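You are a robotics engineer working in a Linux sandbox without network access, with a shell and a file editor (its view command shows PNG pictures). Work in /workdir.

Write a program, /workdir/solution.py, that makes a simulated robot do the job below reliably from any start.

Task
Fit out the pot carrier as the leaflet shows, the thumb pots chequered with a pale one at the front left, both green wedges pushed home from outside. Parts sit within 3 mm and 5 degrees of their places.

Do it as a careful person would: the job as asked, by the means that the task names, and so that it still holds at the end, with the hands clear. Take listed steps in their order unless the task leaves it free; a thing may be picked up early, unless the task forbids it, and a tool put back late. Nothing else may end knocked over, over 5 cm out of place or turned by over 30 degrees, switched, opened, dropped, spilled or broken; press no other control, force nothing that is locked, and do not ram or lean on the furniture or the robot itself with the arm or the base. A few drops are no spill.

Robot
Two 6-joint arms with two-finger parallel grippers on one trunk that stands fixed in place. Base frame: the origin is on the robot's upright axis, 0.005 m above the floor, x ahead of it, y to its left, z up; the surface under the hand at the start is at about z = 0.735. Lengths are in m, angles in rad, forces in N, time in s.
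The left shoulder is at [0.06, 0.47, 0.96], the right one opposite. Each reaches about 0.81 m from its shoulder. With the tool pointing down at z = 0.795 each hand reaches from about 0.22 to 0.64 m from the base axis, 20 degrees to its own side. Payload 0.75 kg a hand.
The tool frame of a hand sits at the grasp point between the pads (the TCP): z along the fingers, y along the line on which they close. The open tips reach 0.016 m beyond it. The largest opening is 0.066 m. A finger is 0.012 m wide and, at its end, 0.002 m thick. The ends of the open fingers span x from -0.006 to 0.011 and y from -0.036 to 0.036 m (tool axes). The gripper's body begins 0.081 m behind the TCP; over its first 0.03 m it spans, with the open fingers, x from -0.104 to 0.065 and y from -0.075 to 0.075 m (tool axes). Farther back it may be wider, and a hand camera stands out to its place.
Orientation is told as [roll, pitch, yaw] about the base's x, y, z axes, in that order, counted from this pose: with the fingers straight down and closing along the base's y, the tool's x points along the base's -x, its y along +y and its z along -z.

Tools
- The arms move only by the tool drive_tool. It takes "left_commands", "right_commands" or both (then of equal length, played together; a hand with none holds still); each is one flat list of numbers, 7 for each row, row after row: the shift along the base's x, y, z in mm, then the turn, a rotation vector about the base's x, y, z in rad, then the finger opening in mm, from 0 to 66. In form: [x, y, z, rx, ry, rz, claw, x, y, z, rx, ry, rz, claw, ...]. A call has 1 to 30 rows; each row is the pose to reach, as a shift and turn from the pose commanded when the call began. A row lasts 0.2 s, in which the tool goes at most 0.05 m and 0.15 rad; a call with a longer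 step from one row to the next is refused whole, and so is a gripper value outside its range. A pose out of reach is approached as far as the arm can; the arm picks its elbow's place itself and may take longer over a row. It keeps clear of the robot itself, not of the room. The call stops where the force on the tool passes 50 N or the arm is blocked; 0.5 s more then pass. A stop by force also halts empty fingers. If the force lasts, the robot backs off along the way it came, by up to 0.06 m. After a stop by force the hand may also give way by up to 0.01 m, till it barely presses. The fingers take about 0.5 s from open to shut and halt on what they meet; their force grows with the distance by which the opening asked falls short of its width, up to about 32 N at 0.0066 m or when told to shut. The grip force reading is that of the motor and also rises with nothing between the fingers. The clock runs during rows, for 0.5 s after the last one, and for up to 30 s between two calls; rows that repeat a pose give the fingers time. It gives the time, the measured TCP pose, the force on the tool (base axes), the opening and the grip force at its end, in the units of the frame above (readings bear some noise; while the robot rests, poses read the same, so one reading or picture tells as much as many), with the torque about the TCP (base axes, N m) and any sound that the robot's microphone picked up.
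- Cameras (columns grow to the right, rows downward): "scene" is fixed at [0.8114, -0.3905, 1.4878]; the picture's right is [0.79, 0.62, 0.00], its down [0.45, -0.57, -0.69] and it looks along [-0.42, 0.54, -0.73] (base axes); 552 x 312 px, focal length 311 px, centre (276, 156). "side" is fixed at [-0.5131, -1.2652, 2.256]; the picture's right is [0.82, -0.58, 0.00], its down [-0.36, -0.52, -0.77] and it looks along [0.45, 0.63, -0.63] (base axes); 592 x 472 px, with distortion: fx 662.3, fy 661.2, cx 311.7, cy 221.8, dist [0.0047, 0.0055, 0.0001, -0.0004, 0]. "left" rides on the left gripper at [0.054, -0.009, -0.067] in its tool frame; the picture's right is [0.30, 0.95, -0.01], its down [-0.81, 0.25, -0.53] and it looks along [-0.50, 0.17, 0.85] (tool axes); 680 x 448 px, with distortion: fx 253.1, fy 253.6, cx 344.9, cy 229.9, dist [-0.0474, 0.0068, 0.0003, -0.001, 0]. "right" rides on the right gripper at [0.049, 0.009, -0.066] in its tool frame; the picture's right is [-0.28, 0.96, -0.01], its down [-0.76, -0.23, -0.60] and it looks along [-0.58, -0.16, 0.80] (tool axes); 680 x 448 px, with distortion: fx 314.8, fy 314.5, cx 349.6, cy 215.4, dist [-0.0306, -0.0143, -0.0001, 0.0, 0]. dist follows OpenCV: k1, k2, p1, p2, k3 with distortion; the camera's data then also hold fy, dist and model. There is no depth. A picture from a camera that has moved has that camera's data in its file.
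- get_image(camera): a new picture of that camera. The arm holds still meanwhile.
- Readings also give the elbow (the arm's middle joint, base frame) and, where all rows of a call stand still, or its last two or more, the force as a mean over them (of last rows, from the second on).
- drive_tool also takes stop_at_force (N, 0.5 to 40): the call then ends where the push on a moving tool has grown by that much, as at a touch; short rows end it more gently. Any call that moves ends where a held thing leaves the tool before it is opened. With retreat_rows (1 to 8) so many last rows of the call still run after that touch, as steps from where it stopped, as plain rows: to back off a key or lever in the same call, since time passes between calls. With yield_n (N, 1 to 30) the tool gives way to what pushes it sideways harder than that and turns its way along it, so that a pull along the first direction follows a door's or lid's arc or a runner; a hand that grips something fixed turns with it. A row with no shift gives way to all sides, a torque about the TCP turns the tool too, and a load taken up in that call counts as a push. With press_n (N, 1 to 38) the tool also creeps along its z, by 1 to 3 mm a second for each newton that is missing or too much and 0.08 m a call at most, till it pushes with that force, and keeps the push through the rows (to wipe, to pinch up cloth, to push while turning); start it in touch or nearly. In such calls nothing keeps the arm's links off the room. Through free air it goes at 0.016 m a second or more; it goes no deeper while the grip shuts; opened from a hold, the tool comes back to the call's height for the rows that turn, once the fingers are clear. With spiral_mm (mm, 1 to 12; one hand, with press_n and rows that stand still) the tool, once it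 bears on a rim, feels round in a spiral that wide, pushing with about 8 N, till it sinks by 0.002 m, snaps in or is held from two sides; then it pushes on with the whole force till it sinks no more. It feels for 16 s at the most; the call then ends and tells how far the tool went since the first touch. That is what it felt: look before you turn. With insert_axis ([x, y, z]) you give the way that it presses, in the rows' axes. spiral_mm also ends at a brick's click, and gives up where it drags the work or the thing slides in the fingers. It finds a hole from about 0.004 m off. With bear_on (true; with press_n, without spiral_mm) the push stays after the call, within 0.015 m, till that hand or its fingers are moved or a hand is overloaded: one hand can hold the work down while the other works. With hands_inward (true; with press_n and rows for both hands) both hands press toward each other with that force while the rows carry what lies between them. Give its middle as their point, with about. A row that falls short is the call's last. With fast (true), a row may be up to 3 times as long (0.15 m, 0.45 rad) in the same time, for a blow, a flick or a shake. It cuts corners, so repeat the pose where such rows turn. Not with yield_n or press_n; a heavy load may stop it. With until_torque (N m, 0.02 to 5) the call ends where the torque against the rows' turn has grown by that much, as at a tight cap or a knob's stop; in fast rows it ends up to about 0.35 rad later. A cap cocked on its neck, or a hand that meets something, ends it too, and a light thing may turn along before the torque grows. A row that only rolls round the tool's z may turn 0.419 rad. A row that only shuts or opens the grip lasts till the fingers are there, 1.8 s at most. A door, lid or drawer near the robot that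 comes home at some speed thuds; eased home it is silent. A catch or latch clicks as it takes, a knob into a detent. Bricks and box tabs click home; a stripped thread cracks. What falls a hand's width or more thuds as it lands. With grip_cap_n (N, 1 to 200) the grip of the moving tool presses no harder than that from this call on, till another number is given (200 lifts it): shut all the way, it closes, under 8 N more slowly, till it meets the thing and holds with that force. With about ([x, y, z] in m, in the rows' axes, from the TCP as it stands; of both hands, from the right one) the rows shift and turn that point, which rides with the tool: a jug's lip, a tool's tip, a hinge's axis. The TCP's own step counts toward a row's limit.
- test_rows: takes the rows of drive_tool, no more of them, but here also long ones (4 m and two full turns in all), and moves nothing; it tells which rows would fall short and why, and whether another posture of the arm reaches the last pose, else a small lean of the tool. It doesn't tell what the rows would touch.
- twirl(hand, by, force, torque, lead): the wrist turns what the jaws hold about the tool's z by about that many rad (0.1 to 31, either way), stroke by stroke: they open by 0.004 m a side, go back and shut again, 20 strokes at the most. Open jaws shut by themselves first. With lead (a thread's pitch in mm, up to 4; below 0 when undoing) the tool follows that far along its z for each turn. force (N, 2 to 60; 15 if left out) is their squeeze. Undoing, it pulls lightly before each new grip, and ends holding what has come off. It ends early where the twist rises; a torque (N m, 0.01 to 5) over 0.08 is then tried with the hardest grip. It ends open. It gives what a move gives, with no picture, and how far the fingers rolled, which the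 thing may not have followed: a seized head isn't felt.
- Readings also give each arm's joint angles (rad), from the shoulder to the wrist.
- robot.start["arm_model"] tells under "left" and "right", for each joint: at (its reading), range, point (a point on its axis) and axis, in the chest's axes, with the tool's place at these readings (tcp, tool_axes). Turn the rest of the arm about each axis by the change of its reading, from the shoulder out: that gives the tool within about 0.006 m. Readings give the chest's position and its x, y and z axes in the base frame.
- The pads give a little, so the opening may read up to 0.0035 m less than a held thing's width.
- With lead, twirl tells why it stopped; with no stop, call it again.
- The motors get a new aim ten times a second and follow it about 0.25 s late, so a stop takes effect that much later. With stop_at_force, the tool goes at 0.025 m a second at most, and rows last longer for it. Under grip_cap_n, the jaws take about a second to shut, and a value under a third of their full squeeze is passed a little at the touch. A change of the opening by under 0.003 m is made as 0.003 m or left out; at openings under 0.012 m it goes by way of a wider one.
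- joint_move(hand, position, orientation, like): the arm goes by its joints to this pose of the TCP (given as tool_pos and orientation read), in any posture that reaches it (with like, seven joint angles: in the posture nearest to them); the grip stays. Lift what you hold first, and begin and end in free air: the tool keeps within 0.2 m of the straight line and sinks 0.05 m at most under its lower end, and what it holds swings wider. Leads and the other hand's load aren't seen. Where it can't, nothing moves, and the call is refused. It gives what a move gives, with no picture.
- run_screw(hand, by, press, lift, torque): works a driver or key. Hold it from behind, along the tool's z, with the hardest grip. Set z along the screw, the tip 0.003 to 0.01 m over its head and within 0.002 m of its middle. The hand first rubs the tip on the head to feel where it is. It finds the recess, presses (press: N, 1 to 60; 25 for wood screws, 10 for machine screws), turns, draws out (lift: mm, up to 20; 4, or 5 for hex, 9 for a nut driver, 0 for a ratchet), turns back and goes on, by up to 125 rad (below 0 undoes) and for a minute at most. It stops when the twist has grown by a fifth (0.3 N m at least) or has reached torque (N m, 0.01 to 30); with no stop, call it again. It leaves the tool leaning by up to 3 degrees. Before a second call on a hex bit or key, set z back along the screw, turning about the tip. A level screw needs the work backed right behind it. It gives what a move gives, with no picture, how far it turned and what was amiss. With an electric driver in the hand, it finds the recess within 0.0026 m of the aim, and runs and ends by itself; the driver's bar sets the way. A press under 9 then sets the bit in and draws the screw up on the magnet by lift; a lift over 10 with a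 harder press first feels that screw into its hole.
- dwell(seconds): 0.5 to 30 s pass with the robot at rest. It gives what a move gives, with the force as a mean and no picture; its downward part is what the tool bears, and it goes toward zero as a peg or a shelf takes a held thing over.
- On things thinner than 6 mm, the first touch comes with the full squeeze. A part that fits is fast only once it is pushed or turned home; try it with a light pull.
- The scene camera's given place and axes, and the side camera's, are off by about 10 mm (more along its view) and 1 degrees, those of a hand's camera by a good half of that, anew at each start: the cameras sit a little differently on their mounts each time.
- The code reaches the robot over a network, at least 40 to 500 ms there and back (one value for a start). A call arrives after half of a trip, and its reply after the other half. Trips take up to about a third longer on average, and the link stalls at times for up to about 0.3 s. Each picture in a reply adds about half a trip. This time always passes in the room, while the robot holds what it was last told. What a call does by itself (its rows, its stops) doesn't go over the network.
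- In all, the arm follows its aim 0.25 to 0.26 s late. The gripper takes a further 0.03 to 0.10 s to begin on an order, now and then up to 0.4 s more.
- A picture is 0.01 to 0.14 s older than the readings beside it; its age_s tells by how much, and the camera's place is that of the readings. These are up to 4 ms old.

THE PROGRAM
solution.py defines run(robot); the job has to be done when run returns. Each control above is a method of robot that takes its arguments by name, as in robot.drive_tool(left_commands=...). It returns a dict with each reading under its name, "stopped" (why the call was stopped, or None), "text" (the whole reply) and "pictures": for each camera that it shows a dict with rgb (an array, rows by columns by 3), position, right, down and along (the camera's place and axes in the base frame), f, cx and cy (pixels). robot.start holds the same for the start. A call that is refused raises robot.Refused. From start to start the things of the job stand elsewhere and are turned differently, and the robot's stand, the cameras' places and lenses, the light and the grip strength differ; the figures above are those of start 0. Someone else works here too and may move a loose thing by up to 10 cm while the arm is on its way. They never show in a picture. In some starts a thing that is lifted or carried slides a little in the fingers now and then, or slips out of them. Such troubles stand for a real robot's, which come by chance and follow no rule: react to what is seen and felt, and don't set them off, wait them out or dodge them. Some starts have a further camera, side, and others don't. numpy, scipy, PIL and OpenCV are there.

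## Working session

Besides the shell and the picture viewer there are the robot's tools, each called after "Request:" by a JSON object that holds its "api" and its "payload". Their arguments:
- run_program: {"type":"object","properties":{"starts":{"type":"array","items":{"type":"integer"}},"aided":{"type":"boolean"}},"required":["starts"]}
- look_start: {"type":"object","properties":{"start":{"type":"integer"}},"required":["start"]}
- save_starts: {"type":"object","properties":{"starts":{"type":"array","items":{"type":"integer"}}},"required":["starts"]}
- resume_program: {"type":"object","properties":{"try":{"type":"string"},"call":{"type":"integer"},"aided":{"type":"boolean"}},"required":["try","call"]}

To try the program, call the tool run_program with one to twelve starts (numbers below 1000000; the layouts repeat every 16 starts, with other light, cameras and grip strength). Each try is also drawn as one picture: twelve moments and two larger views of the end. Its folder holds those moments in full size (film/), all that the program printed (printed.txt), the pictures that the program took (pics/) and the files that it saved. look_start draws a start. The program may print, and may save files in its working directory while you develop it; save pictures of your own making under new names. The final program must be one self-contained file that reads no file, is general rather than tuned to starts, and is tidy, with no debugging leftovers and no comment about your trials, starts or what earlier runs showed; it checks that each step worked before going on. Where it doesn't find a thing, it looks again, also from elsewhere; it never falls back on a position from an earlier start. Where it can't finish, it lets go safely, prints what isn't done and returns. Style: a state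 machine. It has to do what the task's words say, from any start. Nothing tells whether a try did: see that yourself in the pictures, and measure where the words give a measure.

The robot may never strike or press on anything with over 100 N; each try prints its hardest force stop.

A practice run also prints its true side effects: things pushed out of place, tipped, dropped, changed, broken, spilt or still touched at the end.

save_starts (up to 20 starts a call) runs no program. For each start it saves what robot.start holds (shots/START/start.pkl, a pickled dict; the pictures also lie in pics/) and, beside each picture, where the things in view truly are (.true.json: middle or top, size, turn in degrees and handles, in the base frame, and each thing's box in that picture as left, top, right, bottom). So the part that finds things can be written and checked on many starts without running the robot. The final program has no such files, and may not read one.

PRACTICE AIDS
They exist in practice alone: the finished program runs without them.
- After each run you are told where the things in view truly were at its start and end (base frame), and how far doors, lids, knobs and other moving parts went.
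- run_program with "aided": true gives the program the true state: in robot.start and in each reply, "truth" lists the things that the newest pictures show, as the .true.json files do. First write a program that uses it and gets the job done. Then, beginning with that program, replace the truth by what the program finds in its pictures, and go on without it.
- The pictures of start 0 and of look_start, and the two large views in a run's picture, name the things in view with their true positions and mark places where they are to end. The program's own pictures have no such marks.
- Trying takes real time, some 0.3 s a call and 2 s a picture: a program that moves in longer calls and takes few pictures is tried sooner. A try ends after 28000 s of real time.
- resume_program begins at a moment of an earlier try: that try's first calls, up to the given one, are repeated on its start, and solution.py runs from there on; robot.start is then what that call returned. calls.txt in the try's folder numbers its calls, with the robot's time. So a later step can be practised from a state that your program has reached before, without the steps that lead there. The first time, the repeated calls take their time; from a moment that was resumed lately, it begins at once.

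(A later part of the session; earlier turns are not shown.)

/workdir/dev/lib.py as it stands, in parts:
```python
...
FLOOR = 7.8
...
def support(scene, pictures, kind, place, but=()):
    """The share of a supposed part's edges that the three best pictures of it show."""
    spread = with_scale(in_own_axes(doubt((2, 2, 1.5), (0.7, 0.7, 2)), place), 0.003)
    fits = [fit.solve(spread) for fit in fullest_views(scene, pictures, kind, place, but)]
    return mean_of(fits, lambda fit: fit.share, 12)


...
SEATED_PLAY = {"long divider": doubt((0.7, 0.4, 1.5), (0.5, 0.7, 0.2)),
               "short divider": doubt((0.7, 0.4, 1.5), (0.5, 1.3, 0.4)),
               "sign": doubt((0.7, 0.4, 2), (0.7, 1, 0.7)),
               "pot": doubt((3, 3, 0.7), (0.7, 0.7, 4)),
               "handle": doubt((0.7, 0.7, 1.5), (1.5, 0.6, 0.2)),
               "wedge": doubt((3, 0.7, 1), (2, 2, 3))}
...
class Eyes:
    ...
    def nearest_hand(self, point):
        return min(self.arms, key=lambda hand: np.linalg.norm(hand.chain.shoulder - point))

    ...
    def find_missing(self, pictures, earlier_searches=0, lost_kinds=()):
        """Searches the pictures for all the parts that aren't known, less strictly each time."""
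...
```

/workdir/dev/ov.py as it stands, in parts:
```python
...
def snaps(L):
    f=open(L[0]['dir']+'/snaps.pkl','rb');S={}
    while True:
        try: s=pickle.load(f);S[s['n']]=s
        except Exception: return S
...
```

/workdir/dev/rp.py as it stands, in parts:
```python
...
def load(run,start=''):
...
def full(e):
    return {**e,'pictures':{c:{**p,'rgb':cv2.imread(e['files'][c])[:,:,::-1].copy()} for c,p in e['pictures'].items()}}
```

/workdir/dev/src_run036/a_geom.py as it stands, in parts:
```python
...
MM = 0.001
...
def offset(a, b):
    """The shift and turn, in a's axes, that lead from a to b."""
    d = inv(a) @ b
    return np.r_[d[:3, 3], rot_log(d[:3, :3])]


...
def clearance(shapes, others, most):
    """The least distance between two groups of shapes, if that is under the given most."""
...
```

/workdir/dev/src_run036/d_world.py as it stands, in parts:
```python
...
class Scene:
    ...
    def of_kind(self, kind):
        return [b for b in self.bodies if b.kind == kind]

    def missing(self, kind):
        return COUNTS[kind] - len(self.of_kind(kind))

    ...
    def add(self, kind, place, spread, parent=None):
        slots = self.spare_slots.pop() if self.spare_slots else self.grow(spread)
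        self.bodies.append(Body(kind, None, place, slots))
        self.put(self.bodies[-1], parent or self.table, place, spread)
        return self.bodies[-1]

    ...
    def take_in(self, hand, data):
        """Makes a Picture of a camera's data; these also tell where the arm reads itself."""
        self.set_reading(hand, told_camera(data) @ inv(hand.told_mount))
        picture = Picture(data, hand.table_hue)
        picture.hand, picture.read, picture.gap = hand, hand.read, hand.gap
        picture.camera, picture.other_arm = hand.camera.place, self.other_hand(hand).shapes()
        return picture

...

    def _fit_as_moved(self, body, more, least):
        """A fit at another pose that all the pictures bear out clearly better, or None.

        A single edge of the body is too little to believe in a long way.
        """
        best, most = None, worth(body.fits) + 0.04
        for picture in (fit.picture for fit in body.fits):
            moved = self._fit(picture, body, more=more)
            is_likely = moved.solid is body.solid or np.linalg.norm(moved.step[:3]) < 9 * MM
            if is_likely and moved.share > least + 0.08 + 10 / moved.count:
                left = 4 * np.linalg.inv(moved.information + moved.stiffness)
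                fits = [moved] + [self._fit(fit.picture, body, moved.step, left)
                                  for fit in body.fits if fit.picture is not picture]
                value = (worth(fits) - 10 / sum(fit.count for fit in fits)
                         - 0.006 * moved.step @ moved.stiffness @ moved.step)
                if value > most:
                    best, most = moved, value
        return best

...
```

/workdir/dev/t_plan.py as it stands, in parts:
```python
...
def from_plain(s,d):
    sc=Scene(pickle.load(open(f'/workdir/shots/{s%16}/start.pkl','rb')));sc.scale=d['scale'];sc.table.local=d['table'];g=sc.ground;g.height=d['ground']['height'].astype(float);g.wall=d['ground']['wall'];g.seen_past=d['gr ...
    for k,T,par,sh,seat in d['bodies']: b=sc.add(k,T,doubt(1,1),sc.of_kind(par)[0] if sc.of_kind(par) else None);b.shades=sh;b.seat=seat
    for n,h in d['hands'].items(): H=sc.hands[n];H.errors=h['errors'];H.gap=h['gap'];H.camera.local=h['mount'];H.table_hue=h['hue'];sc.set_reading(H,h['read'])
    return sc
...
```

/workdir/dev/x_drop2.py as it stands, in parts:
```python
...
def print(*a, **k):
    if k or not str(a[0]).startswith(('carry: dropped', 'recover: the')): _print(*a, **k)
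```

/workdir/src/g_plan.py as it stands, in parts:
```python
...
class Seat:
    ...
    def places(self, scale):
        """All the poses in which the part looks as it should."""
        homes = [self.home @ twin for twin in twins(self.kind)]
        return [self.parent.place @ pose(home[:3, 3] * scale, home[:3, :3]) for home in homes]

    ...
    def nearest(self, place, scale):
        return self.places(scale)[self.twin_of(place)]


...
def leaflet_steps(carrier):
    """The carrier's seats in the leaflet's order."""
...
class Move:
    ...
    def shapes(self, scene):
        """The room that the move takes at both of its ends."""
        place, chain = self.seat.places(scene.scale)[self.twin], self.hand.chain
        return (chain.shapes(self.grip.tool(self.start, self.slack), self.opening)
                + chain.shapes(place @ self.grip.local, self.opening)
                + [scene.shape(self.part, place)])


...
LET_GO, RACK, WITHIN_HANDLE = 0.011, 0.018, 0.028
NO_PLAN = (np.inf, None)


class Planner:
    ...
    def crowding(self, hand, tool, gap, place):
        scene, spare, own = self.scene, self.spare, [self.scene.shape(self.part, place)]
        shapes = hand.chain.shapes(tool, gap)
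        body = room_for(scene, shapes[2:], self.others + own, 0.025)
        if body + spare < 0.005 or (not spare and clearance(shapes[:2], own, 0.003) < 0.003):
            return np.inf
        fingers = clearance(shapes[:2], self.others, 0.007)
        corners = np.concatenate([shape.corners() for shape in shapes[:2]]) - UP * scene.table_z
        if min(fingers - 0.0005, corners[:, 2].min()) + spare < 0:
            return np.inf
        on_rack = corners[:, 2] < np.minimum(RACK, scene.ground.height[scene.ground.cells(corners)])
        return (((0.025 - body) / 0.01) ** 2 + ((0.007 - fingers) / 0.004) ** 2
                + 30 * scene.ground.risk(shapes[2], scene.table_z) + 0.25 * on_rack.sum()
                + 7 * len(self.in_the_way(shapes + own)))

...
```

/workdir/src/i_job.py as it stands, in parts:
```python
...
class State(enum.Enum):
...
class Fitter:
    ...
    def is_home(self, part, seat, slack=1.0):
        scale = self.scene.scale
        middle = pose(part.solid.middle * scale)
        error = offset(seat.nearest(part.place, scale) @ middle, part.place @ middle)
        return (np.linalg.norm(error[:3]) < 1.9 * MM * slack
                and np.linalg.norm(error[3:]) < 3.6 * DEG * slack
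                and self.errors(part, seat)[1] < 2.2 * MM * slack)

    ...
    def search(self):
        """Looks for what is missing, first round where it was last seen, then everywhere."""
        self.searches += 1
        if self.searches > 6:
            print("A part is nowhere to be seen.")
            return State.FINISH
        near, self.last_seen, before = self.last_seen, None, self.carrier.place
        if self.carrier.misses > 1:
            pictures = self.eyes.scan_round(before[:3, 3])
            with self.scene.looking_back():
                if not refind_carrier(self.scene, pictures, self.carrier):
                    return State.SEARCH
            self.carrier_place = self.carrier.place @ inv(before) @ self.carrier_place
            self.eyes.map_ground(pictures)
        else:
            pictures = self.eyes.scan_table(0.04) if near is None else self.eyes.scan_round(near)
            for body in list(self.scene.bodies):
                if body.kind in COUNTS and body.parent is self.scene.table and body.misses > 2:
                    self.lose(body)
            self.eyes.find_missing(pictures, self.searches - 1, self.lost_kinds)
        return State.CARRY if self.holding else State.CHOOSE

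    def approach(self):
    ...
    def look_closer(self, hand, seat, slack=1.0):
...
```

```bash
cd /workdir && . env.sh && python3 - <<'EOF'
def sub(p,old,new):
    s=open(p).read();assert s.count(old)==1,(p,old);open(p,'w').write(s.replace(old,new))
sub('src/d_world.py','''            if is_likely and moved.share > least + 0.08 + 10 / moved.count:
''','''            if (is_likely and moved.share > least + 0.08 + 10 / moved.count
                    and not self.would_sink(body, moved.step)):
''')
sub('src/d_world.py','''    def _fit_as_moved(self, body, more, least):
''','''    def would_sink(self, body, step):
        """Whether that step would take a part through the carrier's floor."""
        return (body.parent in self.of_kind("carrier") and step[2] < 0
                and body.local[2, 3] + step[2] < (FLOOR * self.scale - 1.2) * MM)

    def _fit_as_moved(self, body, more, least):
''')
sub('src/i_job.py','''        error = offset(seat.nearest(part.place, scale) @ middle, part.place @ middle)
''','''        error = offset(seat.nearest(part.place, scale) @ middle, part.place @ middle)
        error[2] = max(0, error[2])  # it can't truly be lower than its seat
''')
sub('src/i_job.py','''            self.eyes.find_missing(pictures, self.searches - 1, self.lost_kinds)
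        return State.CARRY if self.holding else State.CHOOSE
''','''            self.seek_in_seat(pictures)
            self.eyes.find_missing(pictures, self.searches - 1, self.lost_kinds)
        return State.CARRY if self.holding else State.CHOOSE

    def seek_in_seat(self, pictures):
        """Takes the missing part to be in its seat if the pictures show it there."""
        seat, scene = self.seat, self.scene
        if seat and not seat.part and not self.holding and scene.missing(seat.kind):
            home = seat.places(scene.scale)[0]
            if support(scene, pictures, seat.kind, home) > 0.75:
                seat.part = scene.add(seat.kind, home, SEATED_PLAY[seat.kind] / 4, self.carrier)
                self.look_closer(self.eyes.nearest_hand(home[:3, 3]), seat)
''')
sub('src/g_plan.py','''        return (((0.025 - body) / 0.01) ** 2 + ((0.007 - fingers) / 0.004) ** 2
''','''        to_trunk = clearance(shapes[:3], [scene.trunk], SELF_GUARD)
        return (((0.025 - body) / 0.01) ** 2 + ((0.007 - fingers) / 0.004) ** 2
                + ((SELF_GUARD - to_trunk) / 0.003) ** 2
''')
sub('src/g_plan.py','''NO_PLAN = (np.inf, None)
''','''SELF_GUARD = 0.021  # about as near as the robot lets a hand come to its trunk
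NO_PLAN = (np.inf, None)
''')
EOF
grep -n -A4 "^def offset\|^def nudged" src/a_geom.py; python3 dev/build.py; cd dev; cat > t_seat.py <<'EOF'
from t_one import *
import rp
from ov import snaps
def t(run,s,n,ns):
    L=rp.load(run,s);S=snaps(L);E={e['n']:e for e in L};P=[]
    sc=from_plain(s,pickle.load(open(L[0]['dir']+'/scene%04d.pkl'%n,'rb')))
    for k in [k for k in S if ns[0]<=k<=ns[1]]:
        c=E[k]['kw']['camera'];p=sc.take_in(sc.hands[c],rp.full(E[k])['pictures'][c]);p.camera=S[k]['camera'];P.append(p)
    out=[]
    for seat in leaflet_steps(sc.of_kind('carrier')[0]):
        home=seat.places(sc.scale)[0];b=[b for b in sc.of_kind(seat.kind) if np.linalg.norm((b.place-home)[:3,3])<.01]
        out.append('%s%s%.2f'%(seat.kind[:2],'+' if b else '-',support(sc,P,seat.kind,home,b)))
    print(run,s,*out)
t(39,144,695,(706,712));t(39,144,695,(715,734));t(34,142,531,(549,580));t(34,142,540,(533,540))
EOF
python3 t_seat.py; python3 t_one.py 39 146 680
```

```text
82:def nudged(a, step):
83-    """The pose after a shift and a turn, both in its own axes."""
84-    return a @ pose(step[:3], rot_exp(step[3:]))
85-
86-
87:def offset(a, b):
88-    """The shift and turn, in a's axes, that lead from a to b."""
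89-    d = inv(a) @ b
90-    return np.r_[d[:3, 3], rot_log(d[:3, :3])]
91-
39 144 lo+0.93 sh+0.91 sh+0.95 sh+0.95 si+0.92 po+0.88 po+0.88 po+0.88 po+0.90 po+0.86 po+0.86 po+0.84 po+0.84 ha-0.45 we-0.35 we-0.30
39 144 lo+0.90 sh+0.94 sh+0.96 sh+0.92 si+0.86 po+0.86 po+0.90 po+0.91 po+0.90 po+0.92 po+0.87 po+0.84 po+0.87 ha-0.42 we-0.37 we-0.59
34 142 lo+0.93 sh+0.93 sh+0.94 sh-0.33 si-0.59 po-0.29 po-0.37 po-0.25 po-0.25 po-0.29 po-0.36 po-0.25 po-0.35 ha-0.24 we-0.35 we-0.36
34 142 lo+0.88 sh+0.85 sh+0.88 sh-0.49 si-0.72 po-0.41 po-0.39 po-0.40 po-0.27 po-0.35 po-0.52 po-0.32 po-0.31 ha-0.36 we-0.47 we-0.54
right wedge 8.7 1.2s
  wedge right right wedge Purpose.CARRY [-16.   0.   9.] [ 0.5   0.   -0.87] [ -27. -200.  134.    0.    3. -620.]
```

```bash
cd /workdir && ls && ls src dev && grep -n "seek_in_seat" -r src
```

```text
dev
env.sh
pics
runs
scenes
shots
snaps.pkl
solution.py
src
start0
trace.txt
v
dev:
T3.pkl
Xl.npy
all_plan.sh
alltruth.py
alltruth.txt
base0.py
bias.py
build.py
car1.py
car2.py
car3.py
creep.py
drift.py
drift2.py
dry.py
e1.py
ed.py
endscore.py
ent.py
feed2.py
feed3.py
feeds.py
fing1.py
fing2.py
fing3.py
fv.py
grip1.py
grip2.py
gripviews.pkl
hooks.py
hopsd.py
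jv.py
jv2.py
kin1.py
lagstat.py
lastpics.py
ld.py
lib.py
mfit.py
mont.py
ov.py
ovz.py
own.py
parts1.py
plot.py
pot1.py
pot2.py
potjump.py
potrel.py
pull.py
pull2.py
rec.py
rel.py
replay.py
rp.py
rubs.py
rubs2.py
score.py
seg.sh
signdip.py
signdip2.py
signdip3.py
skip.py
slack.py
slides.py
slips.py
sol_018.py
src_before_handover
src_run023
src_run024
src_run026
src_run030
src_run031
src_run034
src_run036
t_best.py
t_car.py
t_ekf.py
t_face.py
t_fall.py
t_fall2.py
t_find.py
t_fing.py
t_force.py
t_fric.py
t_grip.py
t_grip2.py
t_grip3.py
t_ik.py
t_ik2.py
t_ik3.py
t_mask.py
t_met.py
t_met2.py
t_miss.py
t_one.py
t_ov.py
t_plan.py
t_play.py
t_scenes.py
t_seat.py
t_shade.py
t_show.py
t_shut.py
t_sign.py
t_sign2.py
t_sign3.py
t_slide.py
t_stand.py
t_sup.py
t_wall.py
t_way.py
t_x.py
t_y.py
top.py
tr.py
tt.py
tv.py
v4.py
why.py
x_body.py
x_creep.py
x_dip.py
x_drop.py
x_drop2.py
x_dropsign.py
x_elbow.py
x_hop.py
x_open.py
x_rub.py
x_survey.py
xr.npy

src:
a_geom.py
b_parts.py
c_vision.py
d_world.py
e_search.py
e_space.py
f_arms.py
g_plan.py
h_eyes.py
i_job.py
src/i_job.py:340:            self.seek_in_seat(pictures)
src/i_job.py:344:    def seek_in_seat(self, pictures):
```

```bash
cd /workdir && diff -ru dev/src_run036 src | head -400
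```

```text
diff -ru dev/src_run036/d_world.py src/d_world.py
--- dev/src_run036/d_world.py	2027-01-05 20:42:59.185001743 +0000
+++ src/d_world.py	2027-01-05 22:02:15.179485003 +0000
@@ -299,6 +299,11 @@
         fit = self.edge_fit(picture, body.kind, nudged(body.place, step[:6]), [body])
         return fit.solve(self.doubt_between(body, picture.hand.camera) + more)
 
+    def would_sink(self, body, step):
+        """Whether that step would take a part through the carrier's floor."""
+        return (body.parent in self.of_kind("carrier") and step[2] < 0
+                and body.local[2, 3] + step[2] < (FLOOR * self.scale - 1.2) * MM)
+
     def _fit_as_moved(self, body, more, least):
         """A fit at another pose that all the pictures bear out clearly better, or None.
 
@@ -308,7 +313,8 @@
         for picture in (fit.picture for fit in body.fits):
             moved = self._fit(picture, body, more=more)
             is_likely = moved.solid is body.solid or np.linalg.norm(moved.step[:3]) < 9 * MM
-            if is_likely and moved.share > least + 0.08 + 10 / moved.count:
+            if (is_likely and moved.share > least + 0.08 + 10 / moved.count
+                    and not self.would_sink(body, moved.step)):
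                 left = 4 * np.linalg.inv(moved.information + moved.stiffness)
                 fits = [moved] + [self._fit(fit.picture, body, moved.step, left)
                                   for fit in body.fits if fit.picture is not picture]
diff -ru dev/src_run036/f_arms.py src/f_arms.py
--- dev/src_run036/f_arms.py	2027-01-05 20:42:59.182945063 +0000
+++ src/f_arms.py	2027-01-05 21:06:02.556368627 +0000
@@ -20,13 +20,14 @@
         self.aim, self.claw, self.lag, self.fell_short = hand.read, OPEN, np.zeros(6), False
         self.rest = pose(self.chain.shoulder * (1, 0.85, 1) + (0.24, 0, 0.08), DOWN)
 
-    def send(self, aims, **options):
+    def send(self, aims, first_claws=(), **options):
         """Plays the aims row by row; False if the arm was stopped."""
+        claws = itertools.chain(first_claws, itertools.repeat(self.claw))
         while aims:
             aims = self.rows_through(aims)
             batch, aims = aims[:30], aims[30:]
             rows = [[*(aim[:3, 3] - self.aim[:3, 3]) / MM,
-                     *rot_log(aim[:3, :3] @ self.aim[:3, :3].T), self.claw / MM] for aim in batch]
+                     *rot_log(aim[:3, :3] @ self.aim[:3, :3].T), next(claws) / MM] for aim in batch]
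             options[self.hand.name + "_commands"] = np.ravel(rows).tolist()
             reply = self.robot.drive_tool(**options)
             self.take_readings(reply)
@@ -199,6 +200,11 @@
         self.claw = opening
         self.send([self.aim] * 4)
 
+    def ease_open(self, opening):
+        """Opens the fingers by small steps, so that they flick nothing away."""
+        self.claw = opening
+        self.send([self.aim] * 6, opening - np.array([9.6, 6.4, 3.2]) * MM)
+
     def snap(self):
         name = self.hand.name
         return self.scene.take_in(self.hand, self.robot.get_image(camera=name)["pictures"][name])
diff -ru dev/src_run036/g_plan.py src/g_plan.py
--- dev/src_run036/g_plan.py	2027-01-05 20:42:59.186852483 +0000
+++ src/g_plan.py	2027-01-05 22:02:15.185675493 +0000
@@ -192,6 +192,7 @@
 
 
 LET_GO, RACK, WITHIN_HANDLE = 0.011, 0.018, 0.028
+SELF_GUARD = 0.021  # about as near as the robot lets a hand come to its trunk
 NO_PLAN = (np.inf, None)
 
 
@@ -227,10 +228,17 @@
         if min(fingers - 0.0005, corners[:, 2].min()) + spare < 0:
             return np.inf
         on_rack = corners[:, 2] < np.minimum(RACK, scene.ground.height[scene.ground.cells(corners)])
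+        to_trunk = clearance(shapes[:3], [scene.trunk], SELF_GUARD)
         return (((0.025 - body) / 0.01) ** 2 + ((0.007 - fingers) / 0.004) ** 2
+                + ((SELF_GUARD - to_trunk) / 0.003) ** 2
                 + 30 * scene.ground.risk(shapes[2], scene.table_z) + 0.25 * on_rack.sum()
                 + 7 * len(self.in_the_way(shapes + own)))
 
+    def can_shut(self, tool, opening, width):
+        """Whether the fingers would meet nothing else on their way to the part."""
+        return all(clearance(finger_shapes(tool, gap), self.others, 0.002) > 0
+                   for gap in np.arange(width + 0.003, opening - 0.003, 0.01))
+
     def pick(self, hand, grip):
         """The cost of taking the part where it is, with the best slack and opening."""
         options, place = [], self.part.place
@@ -241,7 +249,13 @@
             cost += (slack / (14 * DEG)) ** 2 * (self.part.kind == "pot")
             options += [(cost + extra, (slack, min(widest, grip.width + 2 * margin * MM)))
                         for margin, extra in ((13, 0), (9, 0.2), (5.5, 0.8), (3.8, 2.5))]
-        return cheapest(options, lambda o: self.crowding(hand, grip.tool(place, o[0]), o[1], place))
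+
+        def further_cost(option):
+            tool, opening = grip.tool(place, option[0]), option[1]
+            cost = self.crowding(hand, tool, opening, place)
+            return cost if cost < np.inf and self.can_shut(tool, opening, grip.width) else np.inf
+
+        return cheapest(options, further_cost)
 
     def put(self, hand, grip, seat):
         """The cost of setting the part into a seat, and which way round that is best done."""
diff -ru dev/src_run036/i_job.py src/i_job.py
--- dev/src_run036/i_job.py	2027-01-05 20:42:59.188129393 +0000
+++ src/i_job.py	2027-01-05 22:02:15.182285703 +0000
@@ -104,6 +104,7 @@
         scale = self.scene.scale
         middle = pose(part.solid.middle * scale)
         error = offset(seat.nearest(part.place, scale) @ middle, part.place @ middle)
+        error[2] = max(0, error[2])  # it can't truly be lower than its seat
         return (np.linalg.norm(error[:3]) < 1.9 * MM * slack
                 and np.linalg.norm(error[3:]) < 3.6 * DEG * slack
                 and self.errors(part, seat)[1] < 2.2 * MM * slack)
@@ -199,13 +200,20 @@
             raise Trouble(f"the {part.kind} has slid in the fingers")
 
     def let_go(self):
-        """Takes any load off the arm, opens the fingers and draws them up; where the part was."""
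+        """Takes any load off the arm, opens the fingers and draws them up; where the part was.
+
+        Pots stand close together, so there the fingers open fully only on their way up.
+        """
         move, arm = self.move, self.arm
         if move.seat.tight or move.purpose is Purpose.TOW:
             arm.follow([move.hand.read], touching=True)
-        place = move.part.place
-        arm.set_claw(min(OPEN, max(move.grip.width, move.hand.gap) + LET_GO))
-        arm.glide(shifted(move.hand.place, UP * 0.04), 0.01)
+        place, width = move.part.place, max(move.grip.width, move.hand.gap)
+        if move.part.kind == "pot" and move.seat.parent is self.carrier:
+            arm.ease_open(min(OPEN, width + 0.006))
+        else:
+            arm.set_claw(min(OPEN, width + LET_GO))
+        at_first, arm.claw = arm.claw, min(OPEN, width + LET_GO)
+        arm.glide(shifted(move.hand.place, UP * 0.04), 0.01, first_claws=[at_first] * 2)
         return place
 
     def grip_as_it_is(self):
@@ -283,11 +291,22 @@
             return State.SEARCH
         self.searches = 0
         self.move = plan_move(self.scene, parts, seat)[1] if parts else None
-        seat.tries += 1
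+        seat.tries += 1 if self.move else 5
         if self.move is None or seat.tries > MOST_TRIES:
+            return self.choose_without_move(seat, parts)
+        return State.APPROACH
+
+    def choose_without_move(self, seat, parts):
+        """Leaves a part that only just sits right; others may be misjudged and are sought anew."""
+        if seat.part and self.is_home(seat.part, seat, 1.35):
+            self.done.add(seat)
+        elif seat.tries > MOST_TRIES:
             print(f"There is no way left to fit the {seat.name}.")
             return State.FINISH
-        return State.APPROACH
+        else:
+            for part in parts:
+                self.lose(part)
+        return State.CHOOSE
 
     def choose_way_back(self):
         """Has the carrier slid back if it has come far from where it stood."""
@@ -318,9 +337,19 @@
             for body in list(self.scene.bodies):
                 if body.kind in COUNTS and body.parent is self.scene.table and body.misses > 2:
                     self.lose(body)
+            self.seek_in_seat(pictures)
             self.eyes.find_missing(pictures, self.searches - 1, self.lost_kinds)
         return State.CARRY if self.holding else State.CHOOSE
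 
+    def seek_in_seat(self, pictures):
+        """Takes the missing part to be in its seat if the pictures show it there."""
+        seat, scene = self.seat, self.scene
+        if seat and not seat.part and not self.holding and scene.missing(seat.kind):
+            home = seat.places(scene.scale)[0]
+            if support(scene, pictures, seat.kind, home) > 0.75:
+                seat.part = scene.add(seat.kind, home, SEATED_PLAY[seat.kind] / 4, self.carrier)
+                self.look_closer(self.eyes.nearest_hand(home[:3, 3]), seat)
+
     def approach(self):
         """Brings the open hand over the part, and sees that this is still there."""
         move, arm = self.move, self.arm
```

```bash
cd /workdir && . ./env.sh && sed -i 's/if support(scene, pictures, seat.kind, home) > 0.75:/if support(scene, pictures, seat.kind, home) > 0.8:/' src/i_job.py && python3 dev/build.py && python3 dev/build.py final && awk 'length>105' solution.py; python3 -c "import solution; print('ok')"; wc -l solution.py; cp -r src dev/src_run040; python3 -m pyflakes solution.py 2>&1 | head
```

```text
ok
3051 solution.py
python3.13: No module named pyflakes
```

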